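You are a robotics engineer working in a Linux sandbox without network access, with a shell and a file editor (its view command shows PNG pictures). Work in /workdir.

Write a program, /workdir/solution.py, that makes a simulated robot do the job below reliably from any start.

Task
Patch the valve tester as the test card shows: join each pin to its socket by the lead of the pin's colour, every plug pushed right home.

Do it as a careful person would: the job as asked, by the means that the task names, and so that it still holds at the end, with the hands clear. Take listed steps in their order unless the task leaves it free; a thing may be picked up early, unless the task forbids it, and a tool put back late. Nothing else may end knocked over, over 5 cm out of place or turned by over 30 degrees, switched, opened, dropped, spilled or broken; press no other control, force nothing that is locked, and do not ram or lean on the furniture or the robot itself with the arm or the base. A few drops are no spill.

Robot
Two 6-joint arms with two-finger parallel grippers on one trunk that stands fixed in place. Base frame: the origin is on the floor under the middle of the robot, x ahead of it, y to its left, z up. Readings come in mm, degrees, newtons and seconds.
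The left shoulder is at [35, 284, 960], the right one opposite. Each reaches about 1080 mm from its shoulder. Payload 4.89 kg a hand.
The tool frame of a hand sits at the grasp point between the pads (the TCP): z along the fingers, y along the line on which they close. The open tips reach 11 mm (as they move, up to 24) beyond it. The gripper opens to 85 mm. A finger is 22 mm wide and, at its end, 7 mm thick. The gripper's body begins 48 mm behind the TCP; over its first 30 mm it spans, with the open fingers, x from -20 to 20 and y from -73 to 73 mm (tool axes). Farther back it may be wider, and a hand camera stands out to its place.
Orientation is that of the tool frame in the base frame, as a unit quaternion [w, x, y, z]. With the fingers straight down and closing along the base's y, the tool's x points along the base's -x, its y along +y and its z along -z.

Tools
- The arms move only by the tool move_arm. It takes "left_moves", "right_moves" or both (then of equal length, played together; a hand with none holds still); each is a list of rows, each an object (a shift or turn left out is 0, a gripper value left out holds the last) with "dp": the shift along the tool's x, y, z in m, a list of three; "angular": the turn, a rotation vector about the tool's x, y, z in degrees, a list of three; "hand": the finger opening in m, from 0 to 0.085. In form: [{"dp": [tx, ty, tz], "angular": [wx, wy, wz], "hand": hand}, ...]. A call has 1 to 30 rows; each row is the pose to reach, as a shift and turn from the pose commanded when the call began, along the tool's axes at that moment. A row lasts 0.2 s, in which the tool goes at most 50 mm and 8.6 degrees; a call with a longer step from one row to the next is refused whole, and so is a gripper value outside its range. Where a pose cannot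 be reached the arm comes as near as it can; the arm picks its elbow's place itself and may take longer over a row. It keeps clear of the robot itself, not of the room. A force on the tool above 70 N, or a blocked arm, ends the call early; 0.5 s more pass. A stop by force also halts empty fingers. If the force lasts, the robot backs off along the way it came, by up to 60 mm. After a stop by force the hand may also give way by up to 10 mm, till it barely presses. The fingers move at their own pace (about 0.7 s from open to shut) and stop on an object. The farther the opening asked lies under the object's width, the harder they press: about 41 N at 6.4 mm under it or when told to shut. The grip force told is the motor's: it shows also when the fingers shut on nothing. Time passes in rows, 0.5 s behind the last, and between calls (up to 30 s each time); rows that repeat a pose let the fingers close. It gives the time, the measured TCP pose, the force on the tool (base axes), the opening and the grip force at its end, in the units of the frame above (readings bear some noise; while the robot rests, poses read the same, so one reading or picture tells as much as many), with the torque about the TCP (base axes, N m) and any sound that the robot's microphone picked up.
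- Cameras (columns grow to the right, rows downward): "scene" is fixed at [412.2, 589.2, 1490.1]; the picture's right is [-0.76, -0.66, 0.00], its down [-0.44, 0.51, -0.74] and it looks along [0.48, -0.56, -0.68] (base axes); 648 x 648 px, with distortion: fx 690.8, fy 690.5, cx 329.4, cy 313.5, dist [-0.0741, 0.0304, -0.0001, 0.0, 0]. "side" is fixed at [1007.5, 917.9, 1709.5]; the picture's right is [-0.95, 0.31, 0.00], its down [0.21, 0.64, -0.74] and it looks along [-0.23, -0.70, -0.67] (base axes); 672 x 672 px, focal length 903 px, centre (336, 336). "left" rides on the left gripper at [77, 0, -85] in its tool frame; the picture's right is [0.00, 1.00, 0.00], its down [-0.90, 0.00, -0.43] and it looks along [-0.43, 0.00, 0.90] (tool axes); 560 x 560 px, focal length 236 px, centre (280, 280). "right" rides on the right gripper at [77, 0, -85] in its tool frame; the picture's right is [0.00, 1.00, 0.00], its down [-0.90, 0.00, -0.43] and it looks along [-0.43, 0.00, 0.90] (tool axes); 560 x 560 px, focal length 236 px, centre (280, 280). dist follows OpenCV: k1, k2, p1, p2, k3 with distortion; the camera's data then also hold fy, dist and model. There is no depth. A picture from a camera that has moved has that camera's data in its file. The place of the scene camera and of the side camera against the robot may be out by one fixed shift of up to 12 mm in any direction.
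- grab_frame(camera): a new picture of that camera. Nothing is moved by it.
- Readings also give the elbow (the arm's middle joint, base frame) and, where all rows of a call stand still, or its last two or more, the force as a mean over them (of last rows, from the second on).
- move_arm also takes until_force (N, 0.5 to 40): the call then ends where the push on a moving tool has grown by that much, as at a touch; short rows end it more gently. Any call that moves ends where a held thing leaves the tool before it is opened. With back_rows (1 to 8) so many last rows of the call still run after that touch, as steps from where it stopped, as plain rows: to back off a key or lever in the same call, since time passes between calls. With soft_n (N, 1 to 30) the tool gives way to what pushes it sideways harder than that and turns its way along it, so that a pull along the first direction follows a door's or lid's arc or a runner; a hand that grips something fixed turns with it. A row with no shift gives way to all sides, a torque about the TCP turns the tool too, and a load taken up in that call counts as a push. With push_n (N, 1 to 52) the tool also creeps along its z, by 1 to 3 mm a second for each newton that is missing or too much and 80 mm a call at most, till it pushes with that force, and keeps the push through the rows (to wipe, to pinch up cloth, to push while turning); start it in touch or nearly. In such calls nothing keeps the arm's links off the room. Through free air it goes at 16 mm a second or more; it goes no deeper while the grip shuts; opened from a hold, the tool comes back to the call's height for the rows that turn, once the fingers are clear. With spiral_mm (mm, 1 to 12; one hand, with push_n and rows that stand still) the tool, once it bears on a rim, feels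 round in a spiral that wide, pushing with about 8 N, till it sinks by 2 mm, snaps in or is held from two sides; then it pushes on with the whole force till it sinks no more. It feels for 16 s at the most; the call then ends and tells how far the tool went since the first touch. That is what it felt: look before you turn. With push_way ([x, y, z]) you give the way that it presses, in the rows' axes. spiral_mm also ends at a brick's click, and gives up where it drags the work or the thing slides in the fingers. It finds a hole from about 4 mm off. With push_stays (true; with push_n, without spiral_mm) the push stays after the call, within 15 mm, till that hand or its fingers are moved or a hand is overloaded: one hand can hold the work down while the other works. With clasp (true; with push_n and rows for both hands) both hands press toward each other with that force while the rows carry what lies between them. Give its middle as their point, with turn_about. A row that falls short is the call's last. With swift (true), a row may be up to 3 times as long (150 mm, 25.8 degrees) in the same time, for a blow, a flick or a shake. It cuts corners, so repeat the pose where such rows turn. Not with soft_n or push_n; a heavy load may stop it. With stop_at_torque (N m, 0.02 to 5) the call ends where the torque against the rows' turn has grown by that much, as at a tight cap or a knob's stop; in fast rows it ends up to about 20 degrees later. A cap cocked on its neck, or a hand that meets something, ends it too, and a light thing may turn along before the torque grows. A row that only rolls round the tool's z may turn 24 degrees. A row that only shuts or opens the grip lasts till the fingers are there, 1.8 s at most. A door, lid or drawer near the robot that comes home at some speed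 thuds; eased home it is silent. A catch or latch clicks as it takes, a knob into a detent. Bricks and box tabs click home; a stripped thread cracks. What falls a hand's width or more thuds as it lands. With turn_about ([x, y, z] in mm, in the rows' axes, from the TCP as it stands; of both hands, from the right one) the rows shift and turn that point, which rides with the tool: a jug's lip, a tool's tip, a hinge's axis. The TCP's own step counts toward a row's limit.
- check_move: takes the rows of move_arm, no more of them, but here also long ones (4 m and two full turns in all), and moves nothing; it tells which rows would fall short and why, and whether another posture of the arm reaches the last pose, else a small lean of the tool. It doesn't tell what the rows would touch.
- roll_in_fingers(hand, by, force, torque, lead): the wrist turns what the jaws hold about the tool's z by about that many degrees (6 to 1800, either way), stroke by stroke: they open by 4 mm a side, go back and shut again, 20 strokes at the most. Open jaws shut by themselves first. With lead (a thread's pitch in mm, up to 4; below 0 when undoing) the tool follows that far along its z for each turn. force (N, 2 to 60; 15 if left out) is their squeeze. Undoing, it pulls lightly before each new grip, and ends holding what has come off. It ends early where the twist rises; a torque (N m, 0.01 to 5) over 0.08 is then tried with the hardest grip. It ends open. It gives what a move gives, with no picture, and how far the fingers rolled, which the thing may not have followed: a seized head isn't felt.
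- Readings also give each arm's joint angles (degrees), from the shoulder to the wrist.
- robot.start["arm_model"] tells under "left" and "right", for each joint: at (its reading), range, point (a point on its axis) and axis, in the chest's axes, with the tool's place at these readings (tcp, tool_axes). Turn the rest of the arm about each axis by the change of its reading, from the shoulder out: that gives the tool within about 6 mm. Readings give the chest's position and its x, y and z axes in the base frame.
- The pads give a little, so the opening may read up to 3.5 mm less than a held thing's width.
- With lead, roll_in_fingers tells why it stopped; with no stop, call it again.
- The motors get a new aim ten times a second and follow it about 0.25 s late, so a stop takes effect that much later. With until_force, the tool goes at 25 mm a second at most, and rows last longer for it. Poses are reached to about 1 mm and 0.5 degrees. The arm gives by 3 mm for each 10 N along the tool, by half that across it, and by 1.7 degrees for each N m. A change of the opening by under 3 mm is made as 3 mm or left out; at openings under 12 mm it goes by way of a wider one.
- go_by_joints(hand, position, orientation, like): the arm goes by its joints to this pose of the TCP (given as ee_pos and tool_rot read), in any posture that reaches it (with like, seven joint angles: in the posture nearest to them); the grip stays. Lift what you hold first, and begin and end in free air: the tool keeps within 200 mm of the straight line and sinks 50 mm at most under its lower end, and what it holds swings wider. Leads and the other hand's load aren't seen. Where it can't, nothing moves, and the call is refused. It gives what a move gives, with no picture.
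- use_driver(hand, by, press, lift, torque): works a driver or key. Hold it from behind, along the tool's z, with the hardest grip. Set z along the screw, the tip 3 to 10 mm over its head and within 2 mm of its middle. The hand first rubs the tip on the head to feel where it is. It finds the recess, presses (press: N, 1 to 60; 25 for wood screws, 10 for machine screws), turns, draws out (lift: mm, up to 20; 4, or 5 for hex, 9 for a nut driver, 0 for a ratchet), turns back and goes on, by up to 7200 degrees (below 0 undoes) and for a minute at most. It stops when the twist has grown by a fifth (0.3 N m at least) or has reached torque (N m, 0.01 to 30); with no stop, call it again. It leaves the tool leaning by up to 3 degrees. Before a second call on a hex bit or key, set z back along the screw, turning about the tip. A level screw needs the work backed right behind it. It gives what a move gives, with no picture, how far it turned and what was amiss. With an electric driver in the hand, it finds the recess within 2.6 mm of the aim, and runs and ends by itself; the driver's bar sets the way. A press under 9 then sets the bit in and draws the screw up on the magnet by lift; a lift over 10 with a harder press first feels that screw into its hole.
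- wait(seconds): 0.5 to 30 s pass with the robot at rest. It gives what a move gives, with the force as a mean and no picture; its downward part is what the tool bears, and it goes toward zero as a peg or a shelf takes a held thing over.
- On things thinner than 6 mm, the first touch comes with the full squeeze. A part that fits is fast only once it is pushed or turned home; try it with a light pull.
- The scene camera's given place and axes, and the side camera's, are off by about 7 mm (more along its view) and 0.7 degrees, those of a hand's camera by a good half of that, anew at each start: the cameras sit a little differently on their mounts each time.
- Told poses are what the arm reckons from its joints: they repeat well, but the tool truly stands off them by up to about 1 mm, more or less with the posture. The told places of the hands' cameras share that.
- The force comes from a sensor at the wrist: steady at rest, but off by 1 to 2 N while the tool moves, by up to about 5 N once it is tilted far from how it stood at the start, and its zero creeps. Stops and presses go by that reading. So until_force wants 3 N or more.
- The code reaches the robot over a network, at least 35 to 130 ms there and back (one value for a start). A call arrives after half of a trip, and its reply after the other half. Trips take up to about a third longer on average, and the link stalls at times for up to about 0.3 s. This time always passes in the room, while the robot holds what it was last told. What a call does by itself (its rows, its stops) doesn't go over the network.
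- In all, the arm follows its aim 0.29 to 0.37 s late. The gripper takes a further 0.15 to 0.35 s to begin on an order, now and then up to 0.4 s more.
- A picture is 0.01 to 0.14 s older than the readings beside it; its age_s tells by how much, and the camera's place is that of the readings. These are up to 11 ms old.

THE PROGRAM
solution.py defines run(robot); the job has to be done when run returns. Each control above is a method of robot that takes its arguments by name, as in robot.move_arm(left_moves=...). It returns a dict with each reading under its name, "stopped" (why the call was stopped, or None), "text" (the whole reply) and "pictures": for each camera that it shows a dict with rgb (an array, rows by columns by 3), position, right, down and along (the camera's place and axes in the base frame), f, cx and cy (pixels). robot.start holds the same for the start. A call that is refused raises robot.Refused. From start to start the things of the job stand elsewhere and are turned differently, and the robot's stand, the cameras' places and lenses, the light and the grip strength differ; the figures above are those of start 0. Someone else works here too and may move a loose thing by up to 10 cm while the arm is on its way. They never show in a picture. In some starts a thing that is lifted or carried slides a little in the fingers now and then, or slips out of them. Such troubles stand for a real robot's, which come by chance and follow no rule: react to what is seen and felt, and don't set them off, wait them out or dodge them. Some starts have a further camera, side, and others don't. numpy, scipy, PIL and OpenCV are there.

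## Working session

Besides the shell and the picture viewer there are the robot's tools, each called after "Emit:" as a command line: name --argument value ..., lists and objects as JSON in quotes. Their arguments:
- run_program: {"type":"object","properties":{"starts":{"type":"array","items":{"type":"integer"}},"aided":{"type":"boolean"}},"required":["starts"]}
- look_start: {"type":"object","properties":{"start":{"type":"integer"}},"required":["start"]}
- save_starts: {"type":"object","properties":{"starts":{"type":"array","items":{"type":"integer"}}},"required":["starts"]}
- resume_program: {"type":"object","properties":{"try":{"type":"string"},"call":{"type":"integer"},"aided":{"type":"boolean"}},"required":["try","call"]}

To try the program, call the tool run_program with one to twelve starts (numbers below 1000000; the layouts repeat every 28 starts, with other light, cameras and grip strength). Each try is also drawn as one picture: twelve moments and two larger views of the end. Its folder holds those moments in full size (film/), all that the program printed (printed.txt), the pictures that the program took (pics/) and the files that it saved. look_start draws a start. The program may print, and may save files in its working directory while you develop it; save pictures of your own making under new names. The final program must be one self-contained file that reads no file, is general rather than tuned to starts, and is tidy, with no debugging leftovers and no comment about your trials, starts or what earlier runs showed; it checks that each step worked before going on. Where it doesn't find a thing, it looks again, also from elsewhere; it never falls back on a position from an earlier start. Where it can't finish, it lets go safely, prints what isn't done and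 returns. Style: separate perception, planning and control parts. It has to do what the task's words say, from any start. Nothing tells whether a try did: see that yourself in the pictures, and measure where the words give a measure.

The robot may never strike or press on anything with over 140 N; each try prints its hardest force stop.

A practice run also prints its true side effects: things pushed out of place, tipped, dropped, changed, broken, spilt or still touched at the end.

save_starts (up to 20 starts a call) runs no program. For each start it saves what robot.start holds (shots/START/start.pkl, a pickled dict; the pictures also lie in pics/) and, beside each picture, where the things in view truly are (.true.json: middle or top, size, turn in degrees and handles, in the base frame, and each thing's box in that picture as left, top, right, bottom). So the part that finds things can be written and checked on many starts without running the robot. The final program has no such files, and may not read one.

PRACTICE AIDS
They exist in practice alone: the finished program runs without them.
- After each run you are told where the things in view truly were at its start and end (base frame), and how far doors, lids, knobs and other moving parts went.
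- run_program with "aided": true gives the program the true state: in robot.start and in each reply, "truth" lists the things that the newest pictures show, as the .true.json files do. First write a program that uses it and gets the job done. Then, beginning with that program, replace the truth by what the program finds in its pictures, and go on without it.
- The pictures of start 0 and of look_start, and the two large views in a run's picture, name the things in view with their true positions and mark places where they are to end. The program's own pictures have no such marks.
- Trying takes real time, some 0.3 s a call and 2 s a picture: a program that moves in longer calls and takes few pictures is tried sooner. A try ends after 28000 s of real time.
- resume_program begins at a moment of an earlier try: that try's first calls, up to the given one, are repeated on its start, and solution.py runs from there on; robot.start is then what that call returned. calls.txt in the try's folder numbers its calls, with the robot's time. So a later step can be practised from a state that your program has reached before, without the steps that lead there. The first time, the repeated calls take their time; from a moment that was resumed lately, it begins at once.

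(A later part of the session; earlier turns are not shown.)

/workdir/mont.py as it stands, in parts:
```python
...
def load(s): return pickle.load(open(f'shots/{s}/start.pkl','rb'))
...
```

Emit:
run_program --starts '[0,3,5,9,15,19,21,25]' --aided true

```text
start 0: the program ran to its end; ended at 188 s after 110 calls; force stops 0; side effects: none; picture: runs/005_start0/film.png
truly, at the start (base frame, mm): brown test lead middle [720.0, 314.0, 743.0]; brown test plug middle [706.0, 228.0, 746.0], turned 2.0 degrees; brown test plug middle [740.0, 229.0, 746.0], turned 2.0 degrees; red test lead middle [865.0, -332.0, 743.0]; red test plug middle [848.0, -247.0, 746.0], turned 0.0 degrees; red test plug middle [882.0, -247.0, 746.0], turned 0.0 degrees; orange test lead middle [932.0, 292.0, 743.0]; orange test plug middle [915.0, 206.0, 746.0], turned 0.0 degrees; orange test plug middle [949.0, 206.0, 746.0], turned 0.0 degrees; yellow test lead middle [693.0, -333.0, 743.0]; yellow test plug middle [700.0, -246.0, 746.0], turned -16.0 degrees; yellow test plug middle [733.0, -256.0, 746.0], turned -16.0 degrees; green test lead middle [790.0, 344.0, 743.0]; green test plug middle [773.0, 258.0, 746.0], turned 0.0 degrees; green test plug middle [807.0, 258.0, 746.0], turned 0.0 degrees; blue test lead middle [964.0, -373.0, 743.0]
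truly, at the end (base frame, mm): brown test lead middle [720.0, 314.0, 743.0]; brown test plug middle [706.0, 228.0, 746.0], turned 2.0 degrees; brown test plug middle [740.0, 229.0, 746.0], turned 2.0 degrees; red test lead middle [865.0, -332.0, 743.0]; red test plug middle [848.0, -247.0, 746.0], turned 0.0 degrees; red test plug middle [882.0, -247.0, 746.0], turned 0.0 degrees; orange test lead middle [884.0, 290.0, 745.0]; orange test plug middle [913.0, 203.0, 746.0], turned 19.0 degrees; orange test plug middle [930.0, 223.0, 746.0], turned 23.0 degrees; yellow test lead middle [693.0, -333.0, 743.0]; yellow test plug middle [700.0, -246.0, 746.0], turned -16.0 degrees; yellow test plug middle [733.0, -256.0, 746.0], turned -16.0 degrees; green test lead middle [790.0, 344.0, 743.0]; green test plug middle [773.0, 258.0, 746.0], turned 0.0 degrees; green test plug middle [807.0, 258.0, 746.0], turned 0.0 degrees; blue test lead middle [964.0, -373.0, 743.0]
.4 -0.8  0.4] o=11.6/40.9  
   [77] snap s027_left_run_c3
   [78] t=135.0 real=174 rows=9  L p=[913.1 213.2 770.7] e=1.5/0.4 F=[-0.5 -0.7  4.5] o=11.6/40.7  
   [79] t=136.2 real=176 rows=1  L p=[913.1 213.6 769.8] e=1.0/0.1 F=[0.1 0.3 3.9] o=26.5/0.2  
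   [80] t=140.5 real=180 rows=18  L p=[559.5 379.5 998.3] e=1.8/0.2 F=[-0.1 -1.1  0.4] o=25.8/0.0  
plugs [([915.0, 205.0, 746.0], 18.0), ([936.0, 220.0, 746.0], 17.0)]
   [81] t=143.9 real=184 rows=13  L p=[912.4 213.2 827.7] e=0.8/0.4 F=[ 0.  -0.6  0.2] o=25.8/0.1  
   [82] t=145.8 real=186 rows=6  L p=[912.6 213.3 770.1] e=1.8/0.4 F=[-1.9 -1.2  7.2] o=26.5/0.1  
   [83] t=147.1 real=188 rows=1  L p=[913.2 214.1 770.4] e=2.5/0.2 F=[-1.4 -1.3  5.2] o=11.6/40.8  
grip 11.6
   [84] snap s028_left_run_c4
   [85] t=149.6 real=195 rows=9  L p=[912.4 211.9 876. ] e=2.6/0.5 F=[ 0.4 -0.6 -0.3] o=11.6/40.8  
   [86] snap s029_left_run_c4
   [87] t=152.8 real=201 rows=12  L p=[912.  212.4 878.3] e=0.6/0.5 F=[-0.3 -0.7  0.2] o=11.6/40.6  
   [88] t=155.8 real=206 rows=12  L p=[912.  212.4 878. ] e=0.7/0.5 F=[-0.6 -1.  -0.1] o=11.6/41.3  
   [89] snap s030_left_run_c4
   [90] t=158.4 real=210 rows=9  L p=[912.4 212.8 770.2] e=0.8/0.5 F=[ 0.2 -0.7  2.4] o=11.6/40.9  
   [91] t=159.7 real=213 rows=1  L p=[912.2 212.9 770.1] e=0.8/0.7 F=[-0.7 -0.9  2.7] o=25.8/0.1  
   [92] t=164.0 real=217 rows=18  L p=[560.8 379.8 999.6] e=0.9/0.3 F=[ 0.2 -0.8  0.1] o=26.5/0.1  
plugs [([914.0, 204.0, 746.0], 20.0), ([933.0, 222.0, 746.0], 20.0)]
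   [93] t=167.3 real=221 rows=13  L p=[911.3 210.8 827.3] e=1.4/0.3 F=[-1.  -0.9  0.4] o=26.5/0.0  
   [94] t=169.2 real=223 rows=6  L p=[912.2 212.1 770.4] e=2.3/0.2 F=[-0.7 -1.7  4.7] o=26.9/0.2  
   [95] t=170.7 real=225 rows=1  L p=[912.3 212.4 770.6] e=0.4/0.0 F=[-1.  -1.   5.1] o=11.6/40.3  
grip 11.6
   [96] snap s031_left_run_c5
   [97] t=173.4 real=231 rows=9  L p=[911.3 211.5 876.5] e=1.9/0.3 F=[ 0.3 -1.  -0.4] o=11.6/41.0  
   [98] snap s032_left_run_c5
   [99] t=176.6 real=238 rows=12  L p=[910.5 211.8 878.3] e=0.7/0.1 F=[-0.3 -0.4  0.2] o=11.6/40.7  
   [100] t=179.7 real=241 rows=12  L p=[910.6 211.5 878.7] e=0.7/0.1 F=[-0.5 -0.7  0.5] o=11.6/40.7  
   [101] snap s033_left_run_c5
   [102] t=182.2 real=247 rows=9  L p=[910.9 212.2 770.5] e=1.3/0.2 F=[ 0.2 -1.2  2.6] o=11.6/41.0  
   [103] t=183.5 real=249 rows=1  L p=[910.9 212.2 770.1] e=0.4/0.1 F=[-0.1 -0.7  1.3] o=25.8/0.1  
   [104] t=187.8 real=255 rows=18  L p=[ 560.6  380.  1000.5] e=0.8/0.3 F=[-0.5 -0.6  0.5] o=25.8/0.1

start 3: the program ran to its end; ended at 188 s after 110 calls; force stops 0; side effects: none; picture: runs/005_start3/film.png
truly, at the start (base frame, mm): brown test lead middle [676.0, 240.0, 743.0]; brown test plug middle [651.0, 156.0, 746.0], turned -5.0 degrees; brown test plug middle [684.0, 153.0, 746.0], turned -5.0 degrees; red test lead middle [815.0, -432.0, 743.0]; red test plug middle [798.0, -346.0, 746.0], turned 0.0 degrees; red test plug middle [832.0, -346.0, 746.0], turned 0.0 degrees; orange test lead middle [875.0, 213.0, 743.0]; orange test plug middle [865.0, 126.0, 746.0], turned 5.0 degrees; orange test plug middle [899.0, 129.0, 746.0], turned 5.0 degrees; yellow test lead middle [689.0, -391.0, 743.0]; yellow test plug middle [655.0, -311.0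, 746.0], turned 12.0 degrees; yellow test plug middle [689.0, -304.0, 746.0], turned 12.0 degrees; green test lead middle [650.0, 73.0, 743.0]; green test plug middle [637.0, -14.0, 746.0], turned 3.0 degrees; green test plug middle [671.0, -12.0, 746.0], turned 3.0 degrees; blue test lead middle [940.0, -451.0, 743.0]
truly, at the end (base frame, mm): brown test lead middle [676.0, 240.0, 743.0]; brown test plug middle [651.0, 156.0, 746.0], turned -5.0 degrees; brown test plug middle [684.0, 153.0, 746.0], turned -5.0 degrees; red test lead middle [815.0, -432.0, 743.0]; red test plug middle [798.0, -346.0, 746.0], turned 0.0 degrees; red test plug middle [832.0, -346.0, 746.0], turned 0.0 degrees; orange test lead middle [816.0, 203.0, 744.0]; orange test plug middle [858.0, 123.0, 746.0], turned 34.0 degrees; orange test plug middle [871.0, 143.0, 746.0], turned 29.0 degrees; yellow test lead middle [689.0, -391.0, 743.0]; yellow test plug middle [655.0, -311.0, 746.0], turned 12.0 degrees; yellow test plug middle [689.0, -304.0, 746.0], turned 12.0 degrees; green test lead middle [650.0, 73.0, 743.0]; green test plug middle [637.0, -14.0, 746.0], turned 3.0 degrees; green test plug middle [671.0, -12.0, 746.0], turned 3.0 degrees; blue test lead middle [940.0, -451.0, 743.0]
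ws=9  L p=[857.9 131.4 770.5] e=1.1/0.1 F=[ 0.3 -0.2  2. ] o=11.8/43.7  
   [79] t=137.2 real=174 rows=1  L p=[857.5 131.4 770.9] e=1.5/0.1 F=[-0.6  0.1  3.9] o=25.8/0.1  
   [80] t=141.4 real=179 rows=18  L p=[560.5 379.2 998.9] e=1.4/0.1 F=[ 1.  -0.3  0.2] o=25.8/0.0  
plugs [([860.0, 124.0, 746.0], 29.0), ([875.0, 141.0, 746.0], 23.0)]
   [81] t=144.8 real=183 rows=13  L p=[856.4 132.  828.7] e=1.0/0.2 F=[0.5 0.5 0.3] o=25.8/0.1  
   [82] t=146.7 real=184 rows=6  L p=[857.9 133.1 776.8] e=8.8/0.7 F=[ 0.2  0.7 15. ] o=27.0/1.2  
   [83] t=148.1 real=186 rows=1  L p=[856.6 133.1 774.6] e=6.5/0.2 F=[-1.5  0.5 11.3] o=9.1/43.1  
grip 9.1
   [84] snap s028_left_run_c4
   [85] t=149.6 real=190 rows=9  L p=[856.6 132.3 814.7] e=63.7/0.3 F=[ 0.2 -0.4 -0.2] o=0.0/34.5 stopped in row 5 (left hand): the held thing left the tool; the commanded pose is now the measured one 
   [86] snap s029_left_run_c4
   [87] t=153.1 real=196 rows=14  L p=[856.3 131.4 878.4] e=0.4/0.3 F=[0.5 0.1 0. ] o=0.0/34.7  
   [88] t=156.2 real=198 rows=12  L p=[855.8 131.5 878. ] e=0.6/0.2 F=[-0.1  0.2  0.4] o=0.0/34.0  
   [89] snap s030_left_run_c4
   [90] t=158.7 real=201 rows=9  L p=[855.9 131.5 777.7] e=8.3/0.3 F=[-3.5 -0.1 15.1] o=0.0/33.4  
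   [91] t=160.4 real=205 rows=1  L p=[856.4 131.7 776.9] e=7.5/0.3 F=[ 0.1 -0.3 -0.4] o=25.8/0.0  
   [92] t=164.6 real=207 rows=18  L p=[560.8 380.  993.3] e=6.7/0.4 F=[ 1.1 -0.1  0.3] o=25.8/0.1  
plugs [([859.0, 123.0, 746.0], 29.0), ([876.0, 141.0, 746.0], 25.0)]
   [93] t=168.0 real=211 rows=13  L p=[855.2 129.9 828.2] e=0.4/0.1 F=[0.4 0.5 0.1] o=25.8/0.1  
   [94] t=169.8 real=212 rows=6  L p=[855.  129.9 771. ] e=2.6/0.2 F=[-1.1 -0.4  5.1] o=26.2/0.1  
   [95] t=171.3 real=214 rows=1  L p=[854.8 130.  770.5] e=0.5/0.3 F=[-1.6  0.5  4.2] o=11.8/42.6  
grip 11.8
   [96] snap s031_left_run_c5
   [97] t=173.8 real=218 rows=9  L p=[855.4 130.5 876.4] e=2.1/0.4 F=[ 0.5 -0.3 -0.4] o=11.8/42.3  
   [98] snap s032_left_run_c5
   [99] t=177.0 real=225 rows=12  L p=[854.9 130.3 877.7] e=0.7/0.2 F=[ 0.4 -0.1 -0.4] o=11.8/43.0  
   [100] t=180.1 real=229 rows=12  L p=[855.1 129.9 878.4] e=0.3/0.2 F=[ 0.6  0.3 -0.3] o=11.8/42.6  
   [101] snap s033_left_run_c5
   [102] t=182.6 real=233 rows=9  L p=[855.2 130.  770.5] e=1.1/0.2 F=[-0.3  0.3  2.9] o=11.8/42.6  
   [103] t=183.9 real=235 rows=1  L p=[855. 130. 771.] e=1.6/0.3 F=[-0.6 -0.4  3.8] o=25.8/0.0  
   [104] t=188.1 real=239 rows=18  L p=[560.8 379.7 999.1] e=1.2/0.4 F=[ 0.7  0.2 -0.1] o=25.8/0.1

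start 5: the program ran to its end; ended at 195 s after 110 calls; force stops 0; side effects: none; picture: runs/005_start5/film.png
truly, at the start (base frame, mm): brown test lead middle [641.0, 149.0, 743.0]; brown test plug middle [628.0, 63.0, 746.0], turned 3.0 degrees; brown test plug middle [662.0, 65.0, 746.0], turned 3.0 degrees; red test lead middle [812.0, -498.0, 743.0]; red test plug middle [794.0, -412.0, 746.0], turned 1.0 degrees; red test plug middle [828.0, -412.0, 746.0], turned 1.0 degrees; orange test lead middle [883.0, 134.0, 743.0]; orange test plug middle [863.0, 49.0, 746.0], turned -2.0 degrees; orange test plug middle [897.0, 48.0, 746.0], turned -2.0 degrees; yellow test lead middle [644.0, -390.0, 743.0]; yellow test plug middle [650.0, -303.0, 746.0], turned -15.0 degrees; yellow test plug middle [682.0, -312.0, 746.0], turned -15.0 degrees; green test lead middle [716.0, 125.0, 743.0]; green test plug middle [723.0, 38.0, 746.0], turned 15.0 degrees; green test plug middle [755.0, 47.0, 746.0], turned 15.0 degrees; blue test lead middle [864.0, -507.0, 743.0]
truly, at the end (base frame, mm): brown test lead middle [641.0, 149.0, 743.0]; brown test plug middle [628.0, 63.0, 746.0], turned 3.0 degrees; brown test plug middle [662.0, 65.0, 746.0], turned 3.0 degrees; red test lead middle [812.0, -498.0, 743.0]; red test plug middle [794.0, -412.0, 746.0], turned 1.0 degrees; red test plug middle [828.0, -412.0, 746.0], turned 1.0 degrees; orange test lead middle [836.0, 135.0, 745.0]; orange test plug middle [861.0, 47.0, 746.0], turned 17.0 degrees; orange test plug middle [879.0, 66.0, 746.0], turned 21.0 degrees; yellow test lead middle [644.0, -390.0, 743.0]; yellow test plug middle [650.0, -303.0, 746.0], turned -15.0 degrees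; yellow test plug middle [682.0, -312.0, 746.0], turned -15.0 degrees; green test lead middle [716.0, 125.0, 743.0]; green test plug middle [723.0, 38.0, 746.0], turned 15.0 degrees; green test plug middle [755.0, 47.0, 746.0], turned 15.0 degrees; blue test lead middle [864.0, -507.0, 743.0]
] t=137.9 real=170 rows=12  L p=[860.8  56.5 879.2] e=1.0/0.2 F=[1.3 1.4 1.1] o=11.6/25.8  
   [77] snap s027_left_run_c3
   [78] t=140.5 real=177 rows=9  L p=[860.4  57.5 770.7] e=1.6/0.2 F=[1.7 2.1 3. ] o=11.6/25.6  
   [79] t=141.8 real=179 rows=1  L p=[860.5  57.4 770.1] e=0.6/0.0 F=[1.3 1.3 2.7] o=26.5/0.1  
   [80] t=146.3 real=183 rows=19  L p=[559.  378.7 998.9] e=2.0/0.5 F=[2.  1.1 1.3] o=26.5/0.0  
plugs [([861.0, 48.0, 746.0], 16.0), ([884.0, 61.0, 746.0], 14.0)]
   [81] t=149.9 real=189 rows=14  L p=[857.1  54.7 827.3] e=2.3/0.6 F=[1.1 1.5 1.4] o=26.5/0.0  
   [82] t=151.9 real=190 rows=6  L p=[858.5  56.7 770.3] e=2.1/0.3 F=[0.  1.4 6.2] o=25.8/0.1  
   [83] t=153.4 real=192 rows=1  L p=[859.6  57.1 769.4] e=1.8/0.4 F=[1.9 3.4 4.2] o=11.6/25.6  
grip 11.6
   [84] snap s028_left_run_c4
   [85] t=156.0 real=196 rows=9  L p=[858.5  54.9 877.1] e=1.6/0.3 F=[1.6 1.4 0.6] o=11.6/25.6  
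   [86] snap s029_left_run_c4
   [87] t=159.2 real=203 rows=12  L p=[859.1  56.  878.6] e=0.4/0.4 F=[1.4 1.1 1.5] o=11.6/25.7  
   [88] t=162.4 real=206 rows=12  L p=[859.1  55.8 878.2] e=0.4/0.4 F=[1.2 1.1 1.4] o=11.6/26.0  
   [89] snap s030_left_run_c4
   [90] t=165.0 real=211 rows=9  L p=[859.1  55.5 769.5] e=0.5/0.4 F=[1.3 1.2 1.9] o=11.6/25.4  
   [91] t=166.3 real=213 rows=1  L p=[858.9  55.5 770.3] e=1.0/0.4 F=[1.  0.9 3.5] o=26.5/0.2  
   [92] t=170.8 real=218 rows=19  L p=[ 560.6  380.8 1000.1] e=1.0/0.4 F=[1.5 0.9 1.1] o=26.5/0.0  
plugs [([861.0, 47.0, 746.0], 17.0), ([879.0, 64.0, 746.0], 17.0)]
   [93] t=174.4 real=221 rows=14  L p=[858.6  54.  828. ] e=0.9/0.4 F=[1.3 1.4 1.4] o=26.5/0.0  
   [94] t=176.3 real=223 rows=6  L p=[858.3  54.2 770.5] e=2.2/0.4 F=[0.6 1.1 5.3] o=27.2/0.1  
   [95] t=177.6 real=224 rows=1  L p=[858.6  55.  770.6] e=0.9/0.2 F=[0.1 1.7 5.9] o=11.6/25.9  
grip 11.6
   [96] snap s031_left_run_c5
   [97] t=180.3 real=230 rows=9  L p=[859.1  55.7 876.5] e=2.1/0.4 F=[1.9 1.2 0.8] o=11.6/25.6  
   [98] snap s032_left_run_c5
   [99] t=183.5 real=237 rows=12  L p=[859.2  54.2 878.1] e=0.9/0.4 F=[1.4 1.4 1.6] o=11.6/26.5  
   [100] t=186.6 real=241 rows=12  L p=[858.3  54.4 878.2] e=0.6/0.4 F=[1.1 1.2 1.5] o=11.6/26.3  
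   [101] snap s033_left_run_c5
   [102] t=189.2 real=245 rows=9  L p=[859.2  55.1 770.5] e=1.3/0.4 F=[1.1 0.6 4.9] o=11.6/26.2  
   [103] t=190.5 real=246 rows=1  L p=[859.1  55.3 770. ] e=0.5/0.1 F=[1.5 1.9 3.5] o=26.5/0.0  
   [104] t=195.1 real=253 rows=19  L p=[558.4 379.6 997.9] e=2.7/0.3 F=[2.  1.2 1.4] o=26.5/0.1

start 9: the program ran to its end; ended at 190 s after 110 calls; force stops 0; side effects: none; picture: runs/005_start9/film.png
truly, at the start (base frame, mm): brown test lead middle [698.0, 208.0, 743.0]; brown test plug middle [645.0, 139.0, 746.0], turned -26.0 degrees; brown test plug middle [676.0, 124.0, 746.0], turned -26.0 degrees; red test lead middle [815.0, -382.0, 743.0]; red test plug middle [798.0, -297.0, 746.0], turned 0.0 degrees; red test plug middle [832.0, -297.0, 746.0], turned 0.0 degrees; orange test lead middle [882.0, 242.0, 743.0]; orange test plug middle [865.0, 156.0, 746.0], turned 0.0 degrees; orange test plug middle [899.0, 156.0, 746.0], turned 0.0 degrees; yellow test lead middle [671.0, -249.0, 743.0]; yellow test plug middle [643.0, -167.0, 746.0], turned 8.0 degrees; yellow test plug middle [677.0, -162.0, 746.0], turned 8.0 degrees; green test lead middle [745.0, 242.0, 744.0]; green test plug middle [728.0, 157.0, 746.0], turned -5.0 degrees; green test plug middle [761.0, 156.0, 746.0], turned 0.0 degrees; blue test lead middle [942.0, -423.0, 743.0]
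truly, at the end (base frame, mm): brown test lead middle [698.0, 208.0, 743.0]; brown test plug middle [645.0, 139.0, 746.0], turned -26.0 degrees; brown test plug middle [676.0, 124.0, 746.0], turned -26.0 degrees; red test lead middle [815.0, -382.0, 743.0]; red test plug middle [798.0, -297.0, 746.0], turned 0.0 degrees; red test plug middle [832.0, -297.0, 746.0], turned 0.0 degrees; orange test lead middle [838.0, 242.0, 745.0]; orange test plug middle [861.0, 153.0, 746.0], turned 16.0 degrees; orange test plug middle [878.0, 173.0, 746.0], turned 17.0 degrees; yellow test lead middle [671.0, -249.0, 743.0]; yellow test plug middle [643.0, -167.0, 746.0], turned 8.0 degrees; yellow test plug middle [677.0, -162.0, 746.0], turned 8.0 degrees; green test lead middle [745.0, 242.0, 744.0]; green test plug middle [728.0, 157.0, 746.0], turned -5.0 degrees; green test plug middle [761.0, 156.0, 746.0], turned 0.0 degrees; blue test lead middle [942.0, -423.0, 743.0]
.3  1.2 -1.3] o=11.6/35.3  
   [77] snap s027_left_run_c3
   [78] t=135.9 real=175 rows=9  L p=[862.7 162.5 770.6] e=1.4/0.4 F=[-0.5  1.6  1.7] o=11.6/35.9  
   [79] t=137.2 real=177 rows=1  L p=[862.5 162.5 770.4] e=0.3/0.3 F=[-1.1  1.2  1.9] o=26.0/0.1  
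   [80] t=141.4 real=181 rows=17  L p=[559.9 379.2 999. ] e=1.3/0.3 F=[-0.1  0.9 -0.8] o=26.4/0.0  
plugs [([863.0, 154.0, 746.0], 16.0), ([883.0, 170.0, 746.0], 15.0)]
   [81] t=144.8 real=185 rows=13  L p=[859.8 160.5 828.5] e=1.7/0.4 F=[-0.3  0.9 -0.9] o=26.4/0.2  
   [82] t=147.1 real=188 rows=8  L p=[861.  162.2 770.8] e=2.4/0.5 F=[-1.7  0.8  3.9] o=26.8/0.1  
   [83] t=148.6 real=189 rows=1  L p=[861.3 162.5 770.8] e=0.4/0.4 F=[-1.8  0.9  3.4] o=11.6/35.8  
grip 11.6
   [84] snap s028_left_run_c4
   [85] t=151.3 real=194 rows=9  L p=[861.2 162.  876.2] e=2.2/0.6 F=[-0.4  0.6 -1.5] o=11.6/35.3  
   [86] snap s029_left_run_c4
   [87] t=154.5 real=199 rows=12  L p=[861.  161.9 878.3] e=0.3/0.3 F=[-0.4  0.9 -0.8] o=11.6/35.6  
   [88] t=157.6 real=203 rows=12  L p=[860.9 161.5 878.2] e=0.4/0.3 F=[-0.5  0.5 -1.3] o=11.6/35.9  
   [89] snap s030_left_run_c4
   [90] t=160.2 real=208 rows=9  L p=[861.5 161.  770.8] e=1.8/0.3 F=[-0.1  0.3  1.3] o=11.6/35.9  
   [91] t=161.6 real=211 rows=1  L p=[861.3 161.5 770.3] e=0.7/0.2 F=[-0.5  0.9  0.3] o=26.4/0.2  
   [92] t=165.7 real=216 rows=17  L p=[559.7 380.4 998.2] e=1.9/0.1 F=[ 0.   1.1 -1.5] o=26.4/0.1  
plugs [([863.0, 153.0, 746.0], 16.0), ([882.0, 172.0, 746.0], 20.0)]
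   [93] t=169.1 real=219 rows=13  L p=[860.1 160.  828.7] e=1.1/0.1 F=[-0.2  0.7 -1.3] o=26.4/0.1  
   [94] t=171.0 real=221 rows=6  L p=[860.1 160.1 770.7] e=2.5/0.1 F=[-1.6  0.1  2.8] o=26.4/0.0  
   [95] t=172.3 real=223 rows=1  L p=[860.3 160.8 769.6] e=1.3/0.2 F=[-2.1  1.7  2. ] o=11.6/35.5  
grip 11.6
   [96] snap s031_left_run_c5
   [97] t=174.9 real=229 rows=9  L p=[860.8 160.6 877.6] e=0.8/0.1 F=[ 0.   0.7 -1.7] o=11.6/35.6  
   [98] snap s032_left_run_c5
   [99] t=178.1 real=235 rows=12  L p=[860.8 160.6 877.6] e=0.8/0.3 F=[-0.6  0.8 -1.4] o=11.6/36.4  
   [100] t=181.3 real=239 rows=12  L p=[861.5 161.1 877.2] e=1.4/0.2 F=[-0.3  0.3 -1.2] o=11.6/36.1  
   [101] snap s033_left_run_c5
   [102] t=183.9 real=243 rows=9  L p=[860.  160.8 769.9] e=0.9/0.2 F=[ 0.2  0.8 -1.1] o=11.6/35.3  
   [103] t=185.4 real=245 rows=1  L p=[859.8 160.8 770.7] e=1.6/0.2 F=[-1.2  0.2  1.5] o=26.0/0.2  
   [104] t=189.5 real=252 rows=17  L p=[559.3 378.2 999.6] e=2.0/0.1 F=[ 0.2  0.5 -1.2] o=26.4/0.0

start 15: the program ran to its end; ended at 186 s after 110 calls; force stops 0; side effects: none; picture: runs/005_start15/film.png
truly, at the start (base frame, mm): brown test lead middle [690.0, 244.0, 743.0]; brown test plug middle [656.0, 164.0, 746.0], turned -11.0 degrees; brown test plug middle [690.0, 157.0, 746.0], turned -11.0 degrees; red test lead middle [815.0, -382.0, 743.0]; red test plug middle [798.0, -297.0, 746.0], turned 0.0 degrees; red test plug middle [832.0, -297.0, 746.0], turned 0.0 degrees; orange test lead middle [877.0, 227.0, 743.0]; orange test plug middle [865.0, 140.0, 746.0], turned 4.0 degrees; orange test plug middle [899.0, 142.0, 746.0], turned 4.0 degrees; yellow test lead middle [627.0, -332.0, 743.0]; yellow test plug middle [649.0, -247.0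, 746.0], turned -26.0 degrees; yellow test plug middle [680.0, -262.0, 746.0], turned -26.0 degrees; green test lead middle [686.0, 154.0, 745.0]; green test plug middle [662.0, 70.0, 746.0], turned -1.0 degrees; green test plug middle [696.0, 69.0, 746.0], turned -1.0 degrees; blue test lead middle [889.0, -378.0, 743.0]
truly, at the end (base frame, mm): brown test lead middle [690.0, 244.0, 743.0]; brown test plug middle [656.0, 164.0, 746.0], turned -11.0 degrees; brown test plug middle [690.0, 157.0, 746.0], turned -11.0 degrees; red test lead middle [815.0, -382.0, 743.0]; red test plug middle [798.0, -297.0, 746.0], turned 0.0 degrees; red test plug middle [832.0, -297.0, 746.0], turned 0.0 degrees; orange test lead middle [827.0, 222.0, 745.0]; orange test plug middle [867.0, 141.0, 746.0], turned 31.0 degrees; orange test plug middle [883.0, 162.0, 746.0], turned 32.0 degrees; yellow test lead middle [627.0, -332.0, 743.0]; yellow test plug middle [649.0, -247.0, 746.0], turned -26.0 degrees; yellow test plug middle [680.0, -262.0, 746.0], turned -26.0 degrees; green test lead middle [686.0, 154.0, 745.0]; green test plug middle [662.0, 70.0, 746.0], turned -1.0 degrees; green test plug middle [696.0, 69.0, 746.0], turned -1.0 degrees; blue test lead middle [889.0, -378.0, 743.0]
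.2 -0.2  0.1] o=11.5/25.5  
   [77] snap s027_left_run_c3
   [78] t=133.8 real=178 rows=9  L p=[863.4 147.7 770.1] e=1.2/0.4 F=[-0.3 -1.3  2.3] o=11.5/25.6  
   [79] t=135.1 real=180 rows=1  L p=[863.4 147.9 769.8] e=1.0/0.5 F=[ 0.  -0.6  2.2] o=26.5/0.1  
   [80] t=139.2 real=184 rows=17  L p=[559.9 380.6 997.8] e=2.3/0.3 F=[ 0.4 -1.  -0.1] o=26.5/0.1  
plugs [([866.0, 140.0, 746.0], 24.0), ([884.0, 157.0, 746.0], 19.0)]
   [81] t=142.5 real=189 rows=13  L p=[861.9 146.1 829. ] e=1.7/0.2 F=[ 0.3 -0.3  0.5] o=26.5/0.0  
   [82] t=144.8 real=191 rows=8  L p=[862.8 147.7 770.4] e=2.0/0.2 F=[-1.  -0.5  5.5] o=27.1/0.0  
   [83] t=146.2 real=193 rows=1  L p=[862.4 147.7 770.8] e=0.6/0.3 F=[-2.8 -0.3  5.7] o=11.5/25.7  
grip 11.5
   [84] snap s028_left_run_c4
   [85] t=148.8 real=198 rows=9  L p=[862.8 147.5 876.3] e=2.1/0.5 F=[ 0.3 -0.4 -0.4] o=11.5/26.1  
   [86] snap s029_left_run_c4
   [87] t=152.0 real=204 rows=12  L p=[863.  147.3 878.4] e=0.4/0.2 F=[-0.1 -0.3  0.2] o=11.5/25.5  
   [88] t=155.0 real=208 rows=12  L p=[863.2 147.3 877.9] e=0.7/0.2 F=[ 0.1 -0.3 -0.5] o=11.5/25.9  
   [89] snap s030_left_run_c4
   [90] t=157.6 real=212 rows=9  L p=[863.6 147.4 770.7] e=1.6/0.2 F=[-0.3 -1.1  2.3] o=11.5/26.1  
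   [91] t=158.9 real=215 rows=1  L p=[863.7 147.9 769.9] e=0.9/0.2 F=[-0.7  0.3  2.8] o=26.5/0.1  
   [92] t=162.9 real=218 rows=17  L p=[559.4 379.4 998.4] e=1.8/0.4 F=[ 0.7 -0.7 -0.6] o=26.5/0.1  
plugs [([867.0, 140.0, 746.0], 29.0), ([885.0, 161.0, 746.0], 27.0)]
   [93] t=166.3 real=223 rows=13  L p=[861.3 145.5 827. ] e=2.8/0.5 F=[ 0.5 -0.4 -0.4] o=26.5/0.1  
   [94] t=168.2 real=224 rows=6  L p=[863.4 147.1 770.5] e=2.1/0.4 F=[-1.2 -1.   3.1] o=26.9/0.1  
   [95] t=169.4 real=226 rows=1  L p=[864.3 147.7 769.9] e=1.2/0.6 F=[-0.9 -0.1  2.8] o=11.5/24.9  
grip 11.5
   [96] snap s031_left_run_c5
   [97] t=172.0 real=232 rows=9  L p=[862.4 147.1 876.9] e=1.6/0.2 F=[ 0.2  0.1 -0.4] o=11.5/25.8  
   [98] snap s032_left_run_c5
   [99] t=175.2 real=238 rows=12  L p=[863.2 147.3 879.1] e=0.7/0.3 F=[ 0.  -0.2 -0.6] o=11.5/25.7  
   [100] t=178.2 real=241 rows=12  L p=[863.7 147.3 878.7] e=0.7/0.5 F=[ 0.1 -0.3 -0.4] o=11.5/25.8  
   [101] snap s033_left_run_c5
   [102] t=180.8 real=247 rows=9  L p=[863.5 147.5 770. ] e=0.8/0.3 F=[0.7 0.  1.1] o=11.5/25.9  
   [103] t=182.1 real=248 rows=1  L p=[863.5 147.5 769.9] e=0.8/0.3 F=[ 0.7 -0.3 -0.2] o=26.5/0.1  
   [104] t=186.2 real=254 rows=17  L p=[ 560.5  380.  1000.9] e=1.0/0.3 F=[ 0.3 -0.4 -0.3] o=26.5/0.1

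start 19: the program ran to its end; ended at 190 s after 110 calls; force stops 0; side effects: none; picture: runs/005_start19/film.png
truly, at the start (base frame, mm): brown test lead middle [733.0, 127.0, 745.0]; brown test plug middle [698.0, 48.0, 746.0], turned -16.0 degrees; brown test plug middle [730.0, 39.0, 746.0], turned -16.0 degrees; red test lead middle [868.0, -404.0, 743.0]; red test plug middle [850.0, -318.0, 746.0], turned 0.0 degrees; red test plug middle [884.0, -318.0, 746.0], turned 0.0 degrees; orange test lead middle [932.0, 242.0, 743.0]; orange test plug middle [915.0, 156.0, 746.0], turned 0.0 degrees; orange test plug middle [949.0, 156.0, 746.0], turned 0.0 degrees; yellow test lead middle [723.0, -423.0, 743.0]; yellow test plug middle [698.0, -339.0, 746.0], turned 6.0 degrees; yellow test plug middle [733.0, -336.0, 746.0], turned 5.0 degrees; green test lead middle [680.0, 210.0, 743.0]; green test plug middle [697.0, 124.0, 746.0], turned 23.0 degrees; green test plug middle [729.0, 138.0, 746.0], turned 23.0 degrees; blue test lead middle [949.0, -427.0, 743.0]
truly, at the end (base frame, mm): brown test lead middle [733.0, 127.0, 745.0]; brown test plug middle [698.0, 48.0, 746.0], turned -16.0 degrees; brown test plug middle [730.0, 39.0, 746.0], turned -16.0 degrees; red test lead middle [868.0, -404.0, 743.0]; red test plug middle [850.0, -318.0, 746.0], turned 0.0 degrees; red test plug middle [884.0, -318.0, 746.0], turned 0.0 degrees; orange test lead middle [882.0, 240.0, 746.0]; orange test plug middle [914.0, 154.0, 746.0], turned 25.0 degrees; orange test plug middle [928.0, 175.0, 746.0], turned 23.0 degrees; yellow test lead middle [723.0, -423.0, 743.0]; yellow test plug middle [698.0, -339.0, 746.0], turned 6.0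 degrees; yellow test plug middle [733.0, -336.0, 746.0], turned 5.0 degrees; green test lead middle [680.0, 210.0, 743.0]; green test plug middle [697.0, 124.0, 746.0], turned 23.0 degrees; green test plug middle [729.0, 138.0, 746.0], turned 23.0 degrees; blue test lead middle [949.0, -427.0, 743.0]
11.2 164.5 878. ] e=0.8/0.1 F=[0.1 0.6 1. ] o=11.5/41.8  
   [77] snap s027_left_run_c3
   [78] t=134.7 real=180 rows=9  L p=[911.4 163.9 771.2] e=1.9/0.1 F=[-1.3  0.7  4.5] o=11.5/41.8  
   [79] t=136.0 real=182 rows=1  L p=[911.5 164.  770.8] e=0.4/0.0 F=[-1.6 -0.1  4.2] o=25.9/0.1  
   [80] t=140.2 real=188 rows=18  L p=[558.5 380.4 996.4] e=3.9/0.4 F=[0.  0.2 1.2] o=26.4/0.1  
plugs [([913.0, 156.0, 746.0], 21.0), ([932.0, 171.0, 746.0], 15.0)]
   [81] t=143.6 real=192 rows=13  L p=[909.6 162.3 827.4] e=1.7/0.4 F=[0.  1.  1.5] o=26.4/0.0  
   [82] t=145.5 real=194 rows=6  L p=[910.5 164.3 770.8] e=2.5/0.5 F=[-1.4  0.5  6.2] o=26.8/0.0  
   [83] t=146.9 real=197 rows=1  L p=[910.7 164.5 771.2] e=3.0/0.6 F=[-1.8  0.9  5.9] o=11.5/41.4  
grip 11.5
   [84] snap s028_left_run_c4
   [85] t=149.5 real=201 rows=9  L p=[909.8 164.7 878.9] e=1.2/0.5 F=[0.2 0.4 0.4] o=11.5/41.9  
   [86] snap s029_left_run_c4
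   [87] t=152.6 real=207 rows=12  L p=[910.8 163.9 878.2] e=0.8/0.4 F=[-0.2  0.4  1.1] o=11.5/41.8  
   [88] t=155.7 real=210 rows=12  L p=[910.5 163.2 877.8] e=0.9/0.4 F=[0.1 0.4 1.2] o=11.5/42.0  
   [89] snap s030_left_run_c4
   [90] t=158.2 real=215 rows=9  L p=[911.3 163.8 771.3] e=2.3/0.5 F=[-1.6  1.3  5.4] o=11.5/42.6  
   [91] t=159.9 real=219 rows=1  L p=[911.3 163.8 771.4] e=0.1/0.2 F=[0.2 0.4 1.7] o=25.9/0.1  
   [92] t=164.2 real=223 rows=18  L p=[559.9 379.9 997.9] e=2.1/0.1 F=[0.1 0.5 1.4] o=25.9/0.0  
plugs [([914.0, 155.0, 746.0], 22.0), ([934.0, 174.0, 746.0], 23.0)]
   [93] t=168.4 real=228 rows=13  L p=[912.4 163.7 829.1] e=2.0/0.4 F=[0.  0.1 1.5] o=25.9/0.0  
   [94] t=170.7 real=229 rows=8  L p=[910.6 163.2 770.6] e=2.3/0.5 F=[-0.5  0.6  5.9] o=25.9/0.0  
   [95] t=172.1 real=231 rows=1  L p=[910.6 163.5 769.3] e=1.3/0.4 F=[0.7 1.1 2.8] o=11.5/41.4  
grip 11.5
   [96] snap s031_left_run_c5
   [97] t=175.5 real=238 rows=9  L p=[910.5 161.4 876.5] e=2.3/0.3 F=[-0.2  0.5  0.9] o=11.5/41.5  
   [98] snap s032_left_run_c5
   [99] t=178.7 real=245 rows=12  L p=[911.1 162.5 878.8] e=0.4/0.3 F=[-0.5  0.5  0.9] o=11.5/41.3  
   [100] t=181.8 real=249 rows=12  L p=[910.8 162.1 878.5] e=0.5/0.3 F=[-0.1  0.8  1.2] o=11.5/40.9  
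   [101] snap s033_left_run_c5
   [102] t=184.3 real=253 rows=9  L p=[911.3 162.3 769.6] e=0.5/0.3 F=[0.1 1.  1.6] o=11.5/42.4  
   [103] t=185.6 real=255 rows=1  L p=[911.5 162.5 770.4] e=1.2/0.4 F=[-0.3  0.2  4.4] o=25.9/0.0  
   [104] t=189.8 real=260 rows=18  L p=[560.1 379.6 999.3] e=0.8/0.4 F=[0.  0.3 0.8] o=26.4/0.0

start 21: the program ran to its end; ended at 202 s after 110 calls; force stops 0; side effects: none; picture: runs/005_start21/film.png
truly, at the start (base frame, mm): brown test lead middle [701.0, 92.0, 743.0]; brown test plug middle [643.0, 27.0, 746.0], turned -30.0 degrees; brown test plug middle [673.0, 10.0, 746.0], turned -30.0 degrees; red test lead middle [801.0, -502.0, 743.0]; red test plug middle [798.0, -415.0, 746.0], turned -9.0 degrees; red test plug middle [831.0, -420.0, 746.0], turned -9.0 degrees; orange test lead middle [882.0, 142.0, 743.0]; orange test plug middle [865.0, 56.0, 746.0], turned 0.0 degrees; orange test plug middle [899.0, 56.0, 746.0], turned 0.0 degrees; yellow test lead middle [690.0, -502.0, 743.0]; yellow test plug middle [655.0, -422.0, 746.0], turned 13.0 degrees; yellow test plug middle [688.0, -414.0, 746.0], turned 13.0 degrees; green test lead middle [744.0, 142.0, 743.0]; green test plug middle [727.0, 56.0, 746.0], turned 0.0 degrees; green test plug middle [761.0, 56.0, 746.0], turned 0.0 degrees; blue test lead middle [942.0, -482.0, 743.0]
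truly, at the end (base frame, mm): brown test lead middle [701.0, 92.0, 743.0]; brown test plug middle [643.0, 27.0, 746.0], turned -30.0 degrees; brown test plug middle [673.0, 10.0, 746.0], turned -30.0 degrees; red test lead middle [801.0, -502.0, 743.0]; red test plug middle [798.0, -415.0, 746.0], turned -9.0 degrees; red test plug middle [831.0, -420.0, 746.0], turned -9.0 degrees; orange test lead middle [837.0, 142.0, 745.0]; orange test plug middle [862.0, 54.0, 746.0], turned 16.0 degrees; orange test plug middle [880.0, 74.0, 746.0], turned 20.0 degrees; yellow test lead middle [690.0, -502.0, 743.0]; yellow test plug middle [655.0, -422.0, 746.0], turned 13.0 degrees; yellow test plug middle [688.0, -414.0, 746.0], turned 13.0 degrees; green test lead middle [744.0, 142.0, 743.0]; green test plug middle [727.0, 56.0, 746.0], turned 0.0 degrees; green test plug middle [761.0, 56.0, 746.0], turned 0.0 degrees; blue test lead middle [942.0, -482.0, 743.0]
1.4 -0.5  0.7] o=11.5/34.7  
   [77] snap s027_left_run_c3
   [78] t=143.8 real=181 rows=9  L p=[863.3  64.6 771. ] e=1.7/0.3 F=[-2.7 -0.3  4.6] o=11.5/34.9  
   [79] t=145.6 real=184 rows=1  L p=[863.2  64.7 770.9] e=0.2/0.0 F=[-1.4 -0.8  0.9] o=26.3/0.0  
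   [80] t=150.2 real=187 rows=19  L p=[560.6 379.6 998. ] e=2.1/0.2 F=[-1.5 -0.8  0.6] o=26.3/0.1  
plugs [([864.0, 55.0, 746.0], 14.0), ([888.0, 71.0, 746.0], 16.0)]
   [81] t=153.9 real=193 rows=14  L p=[862.9  64.5 828.8] e=1.8/0.2 F=[-1.2 -0.6  0.4] o=26.3/0.1  
   [82] t=156.4 real=195 rows=8  L p=[862.5  63.6 770.5] e=2.3/0.4 F=[-2.4 -0.2  5.4] o=26.0/0.1  
   [83] t=157.9 real=197 rows=1  L p=[862.2  63.5 769. ] e=1.5/0.4 F=[-0.8 -0.7  2.8] o=11.5/35.4  
grip 11.5
   [84] snap s028_left_run_c4
   [85] t=160.7 real=203 rows=9  L p=[862.   62.9 877.6] e=0.8/0.5 F=[-1.2 -0.8  0. ] o=11.5/34.8  
   [86] snap s029_left_run_c4
   [87] t=164.0 real=211 rows=12  L p=[862.2  62.5 877.7] e=0.8/0.5 F=[-1.5 -0.3  0. ] o=11.5/34.7  
   [88] t=167.2 real=214 rows=12  L p=[862.1  62.5 877.5] e=1.0/0.5 F=[-1.6 -0.9  0.3] o=11.5/34.2  
   [89] snap s030_left_run_c4
   [90] t=170.0 real=219 rows=9  L p=[862.1  62.7 769.1] e=0.4/0.4 F=[-1.7 -1.1  2. ] o=11.5/34.3  
   [91] t=171.3 real=222 rows=1  L p=[861.8  62.7 769.9] e=0.6/0.4 F=[-2.4 -1.4  3.7] o=26.0/0.0  
   [92] t=175.9 real=227 rows=19  L p=[ 561.2  380.2 1000. ] e=1.2/0.4 F=[-1.3 -1.1  0.7] o=26.3/0.1  
plugs [([863.0, 55.0, 746.0], 17.0), ([882.0, 73.0, 746.0], 16.0)]
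   [93] t=179.7 real=231 rows=14  L p=[860.8  62.  829.3] e=1.2/0.3 F=[-1.8 -0.5 -0.1] o=26.3/0.0  
   [94] t=182.1 real=233 rows=8  L p=[860.8  63.5 771.3] e=3.0/0.2 F=[-2.5 -1.1  4.5] o=26.9/0.1  
   [95] t=183.7 real=235 rows=1  L p=[861.   63.8 771.2] e=0.4/0.1 F=[-2.   0.1  4.5] o=11.5/34.5  
grip 11.5
   [96] snap s031_left_run_c5
   [97] t=186.4 real=240 rows=9  L p=[861.1  62.5 875.6] e=2.9/0.5 F=[-1.3 -0.4  0.2] o=11.5/34.8  
   [98] snap s032_left_run_c5
   [99] t=189.7 real=248 rows=12  L p=[860.9  63.3 879.1] e=0.9/0.3 F=[-2.  -0.7  0.1] o=11.5/35.0  
   [100] t=192.9 real=252 rows=12  L p=[860.8  63.4 879. ] e=0.9/0.3 F=[-1.3 -0.4  0.7] o=11.5/34.5  
   [101] snap s033_left_run_c5
   [102] t=195.7 real=256 rows=9  L p=[860.3  62.9 770.9] e=1.5/0.2 F=[-1.9 -0.7  3.4] o=11.5/34.9  
   [103] t=197.1 real=258 rows=1  L p=[860.2  63.2 770.6] e=0.4/0.2 F=[-1.9  0.4  2.9] o=26.3/0.1  
   [104] t=201.7 real=263 rows=19  L p=[560.3 380.6 998.7] e=1.5/0.1 F=[-0.8 -0.7  0.5] o=26.3/0.0

start 25: the program ran to its end; ended at 196 s after 110 calls; force stops 0; side effects: none; picture: runs/005_start25/film.png
truly, at the start (base frame, mm): brown test lead middle [742.0, 202.0, 745.0]; brown test plug middle [702.0, 129.0, 746.0], turned -23.0 degrees; brown test plug middle [733.0, 115.0, 746.0], turned -23.0 degrees; red test lead middle [860.0, -322.0, 743.0]; red test plug middle [845.0, -236.0, 746.0], turned -1.0 degrees; red test plug middle [879.0, -237.0, 746.0], turned -1.0 degrees; orange test lead middle [932.0, 292.0, 743.0]; orange test plug middle [915.0, 206.0, 746.0], turned 0.0 degrees; orange test plug middle [949.0, 206.0, 746.0], turned 0.0 degrees; yellow test lead middle [686.0, -248.0, 743.0]; yellow test plug middle [686.0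, -161.0, 746.0], turned -11.0 degrees; yellow test plug middle [719.0, -168.0, 746.0], turned -11.0 degrees; green test lead middle [708.0, 289.0, 743.0]; green test plug middle [690.0, 204.0, 746.0], turned -1.0 degrees; green test plug middle [724.0, 203.0, 746.0], turned -1.0 degrees; blue test lead middle [1043.0, -320.0, 743.0]
truly, at the end (base frame, mm): brown test lead middle [742.0, 202.0, 745.0]; brown test plug middle [702.0, 129.0, 746.0], turned -23.0 degrees; brown test plug middle [733.0, 115.0, 746.0], turned -23.0 degrees; red test lead middle [860.0, -322.0, 743.0]; red test plug middle [845.0, -236.0, 746.0], turned -1.0 degrees; red test plug middle [879.0, -237.0, 746.0], turned -1.0 degrees; orange test lead middle [874.0, 287.0, 744.0]; orange test plug middle [911.0, 203.0, 746.0], turned 29.0 degrees; orange test plug middle [928.0, 226.0, 746.0], turned 30.0 degrees; yellow test lead middle [686.0, -248.0, 743.0]; yellow test plug middle [686.0, -161.0, 746.0], turned -11.0 degrees; yellow test plug middle [719.0, -168.0, 746.0], turned -11.0 degrees; green test lead middle [708.0, 289.0, 743.0]; green test plug middle [690.0, 204.0, 746.0], turned -1.0 degrees; green test plug middle [724.0, 203.0, 746.0], turned -1.0 degrees; blue test lead middle [1043.0, -320.0, 743.0]
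.1 -0.8 -0.3] o=11.5/32.5  
   [77] snap s027_left_run_c3
   [78] t=141.1 real=183 rows=9  L p=[910.8 211.8 771.5] e=2.1/0.4 F=[-0.9 -0.1  4. ] o=11.5/32.9  
   [79] t=142.9 real=186 rows=1  L p=[910.9 211.8 771.4] e=0.1/0.2 F=[-0.6 -0.1  1.1] o=26.3/0.1  
   [80] t=147.2 real=189 rows=18  L p=[560.4 379.2 998.9] e=1.4/0.2 F=[-0.3 -0.4  0.4] o=26.3/0.0  
plugs [([912.0, 204.0, 746.0], 20.0), ([934.0, 221.0, 746.0], 19.0)]
   [81] t=150.7 real=195 rows=13  L p=[908.6 212.2 827.1] e=1.5/0.3 F=[-1.2 -0.5  0.1] o=26.3/0.0  
   [82] t=152.6 real=197 rows=6  L p=[909.7 212.3 770.9] e=2.6/0.0 F=[-2.6 -0.7  4.3] o=25.9/0.0  
   [83] t=153.9 real=198 rows=1  L p=[909.6 212.4 769.2] e=1.7/0.0 F=[-1.9  0.7  2. ] o=11.5/33.0  
grip 11.5
   [84] snap s028_left_run_c4
   [85] t=156.6 real=202 rows=9  L p=[909.2 210.8 878.5] e=0.9/0.0 F=[-1.   0.1  0. ] o=11.5/33.3  
   [86] snap s029_left_run_c4
   [87] t=159.9 real=208 rows=12  L p=[909.4 211.6 878.6] e=0.3/0.3 F=[-1.5 -0.4  0. ] o=11.5/32.5  
   [88] t=163.1 real=212 rows=12  L p=[909.1 211.4 878.5] e=0.3/0.3 F=[-0.6  0.1 -0.2] o=11.5/32.9  
   [89] snap s030_left_run_c4
   [90] t=165.8 real=217 rows=9  L p=[909.1 211.3 769.3] e=0.4/0.3 F=[-1.1 -0.1 -0.3] o=11.5/33.2  
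   [91] t=166.9 real=220 rows=1  L p=[909.  211.3 770.7] e=1.4/0.4 F=[-1.4 -0.6  2.5] o=25.9/0.0  
   [92] t=171.2 real=224 rows=18  L p=[561.  380.5 999.4] e=1.3/0.3 F=[-0.5 -0.1 -0.5] o=26.3/0.1  
plugs [([911.0, 203.0, 746.0], 26.0), ([928.0, 222.0, 746.0], 22.0)]
   [93] t=174.7 real=227 rows=13  L p=[907.5 210.5 827.6] e=0.8/0.4 F=[-1.  -0.2  0.1] o=26.3/0.1  
   [94] t=176.7 real=229 rows=6  L p=[907.8 210.8 770.8] e=2.5/0.6 F=[-2.2  0.4  6.6] o=26.6/0.1  
   [95] t=178.0 real=231 rows=1  L p=[907.6 211.1 771.2] e=2.9/0.4 F=[-3.6  0.4  7. ] o=11.5/33.2  
grip 11.5
   [96] snap s031_left_run_c5
   [97] t=180.7 real=236 rows=9  L p=[907.8 211.2 877.8] e=1.1/0.3 F=[-0.5 -0.1 -0.6] o=11.5/33.1  
   [98] snap s032_left_run_c5
   [99] t=184.0 real=242 rows=12  L p=[907.5 210.4 877.5] e=0.9/0.3 F=[-1.1 -0.4 -0.3] o=11.5/32.5  
   [100] t=187.1 real=245 rows=12  L p=[907.5 211.3 877.8] e=1.1/0.3 F=[-0.7 -0.6  0. ] o=11.5/32.3  
   [101] snap s033_left_run_c5
   [102] t=189.8 real=250 rows=9  L p=[907.8 211.1 771.2] e=2.0/0.4 F=[-2.  -0.4  4.6] o=11.5/32.9  
   [103] t=191.8 real=253 rows=1  L p=[907.8 211.  771.2] e=0.1/0.2 F=[-0.7 -0.6  0.4] o=26.3/0.1  
   [104] t=196.1 real=257 rows=18  L p=[559.4 378.6 998.3] e=2.3/0.5 F=[-1.5 -1.   0. ] o=26.3/0.1
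```

```bash
cd /workdir; for s in 0 3 5 9 15 19 21 25; do echo == $s; grep -E "^(tester|calib)" runs/005_start$s/printed.txt | cut -c1-260; grep -E "stopped|heard" runs/005_start$s/printed.txt | cut -c1-230; done; python3 - <<'E'
import pickle,glob,cv2,numpy as np
rows=[]
for s in (0,3,5,9,15,19,21,25):
    fs=sorted(glob.glob(f'runs/005_start{s}/s*_c[0-9].pkl'))
    ims=[cv2.imdecode(pickle.load(open(f,'rb'))['rgb'],1) for f in fs]
    rows.append(np.hstack([im[270:400,255:305] for im in ims]))
im=np.vstack([np.hstack(rows[i:i+2]) for i in range(0,8,2)])
cv2.imwrite('v/a.png',im)
E
```

```text
== 0
tester [796. -18. 781.] -6.0 0.948139488697052
calib [792.8 -17.4 782.7] -6.421640239749804 {'left': array([-0.9, -1.1, -3. ,  0.4,  0.3, -0.1]), 'right': array([-1.6, -3.8, -0.3,  0.2,  0. ,  0. ])} [15, 16, 16, 15, 15, 16, 15, 16, 16] 0.4773697754402608
== 3
tester [ 764. -134.  781.] 0.0 0.9727446436882019
calib [ 763.7 -136.1  781.9] 0.80767848276926 {'left': array([-3.9, -0.4,  0.8, -0.3,  0.1,  0. ]), 'right': array([-0.3,  0.7,  5.2, -0.1, -0. , -0.5])} [15, 15, 16, 15, 16, 15, 15, 15, 15] 0.521213206508543
   [85] t=149.6 real=190 rows=9  L p=[856.6 132.3 814.7] e=63.7/0.3 F=[ 0.2 -0.4 -0.2] o=0.0/34.5 stopped in row 5 (left hand): the held thing left the tool; the commanded pose is now the measured one 
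== 5
tester [ 774. -174.  781.] -2.0 0.9770454168319702
calib [ 775.7 -178.   782.7] -2.0750451427929266 {'left': array([-1.4,  2.7,  2.6, -0.3, -0.2,  0.3]), 'right': array([ 0. ,  4. , -0.1, -0.1,  0.4,  0.1])} [14, 15, 15, 15, 15, 17, 16, 16, 17] 0.4825984579198611
== 9
tester [776. -76. 781.] 2.0 0.9509449601173401
calib [775.5 -76.4 782.6] 2.246294906694915 {'left': array([-0.1, -0.5,  0.9,  0.2, -0. ,  0.3]), 'right': array([-3.5,  5. , -2.5, -0. , -0.2, -0.1])} [15, 16, 17, 15, 15, 15, 15, 16, 16] 0.43859556831206437
== 15
tester [770. -72. 781.] 0.0 0.9689287543296814
calib [767.8 -70.4 782.5] -0.6537881387663708 {'left': array([ 0.7, -3.3,  4.1,  0.3, -0. ,  0.2]), 'right': array([ 3.4,  4.2, -7.9,  0.4,  0. ,  0.4])} [14, 15, 15, 14, 15, 15, 14, 14, 15] 0.5120352261025457
== 19
tester [824. -78. 791.] -6.0 0.9744060039520264
calib [828.  -69.7 783. ] -6.280729961022953 {'left': array([ 4.3, -2. ,  5.3,  0. ,  0.6, -0.3]), 'right': array([ 1.2, -1.6,  0.8,  0.2,  0.3,  0.3])} [14, 15, 15, 15, 15, 15, 15, 15, 15] 0.6657023917966713
== 21
tester [ 776. -166.  781.] -8.0 0.9759047627449036
calib [ 773.  -163.1  783.2] -7.56854133340584 {'left': array([ 0.9,  1.3, -0.1,  0.4,  0.2,  0.2]), 'right': array([ 1.7, -3.5, -6.8, -0.1,  0.2,  0.3])} [15, 15, 17, 15, 16, 17, 16, 17, 17] 0.46072604096159603
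== 25
tester [826. -16. 781.] -2.0 0.910820722579956
calib [821.5  -8.7 782.1] -3.0201163987568678 {'left': array([ 4.1, -5.3, -6.6, -0.2,  0.2,  0. ]), 'right': array([ 0.4,  1.5,  7. ,  0.5, -0. , -0.3])} [14, 15, 17, 15, 15, 17, 15, 16, 16] 0.4874250045261696
```

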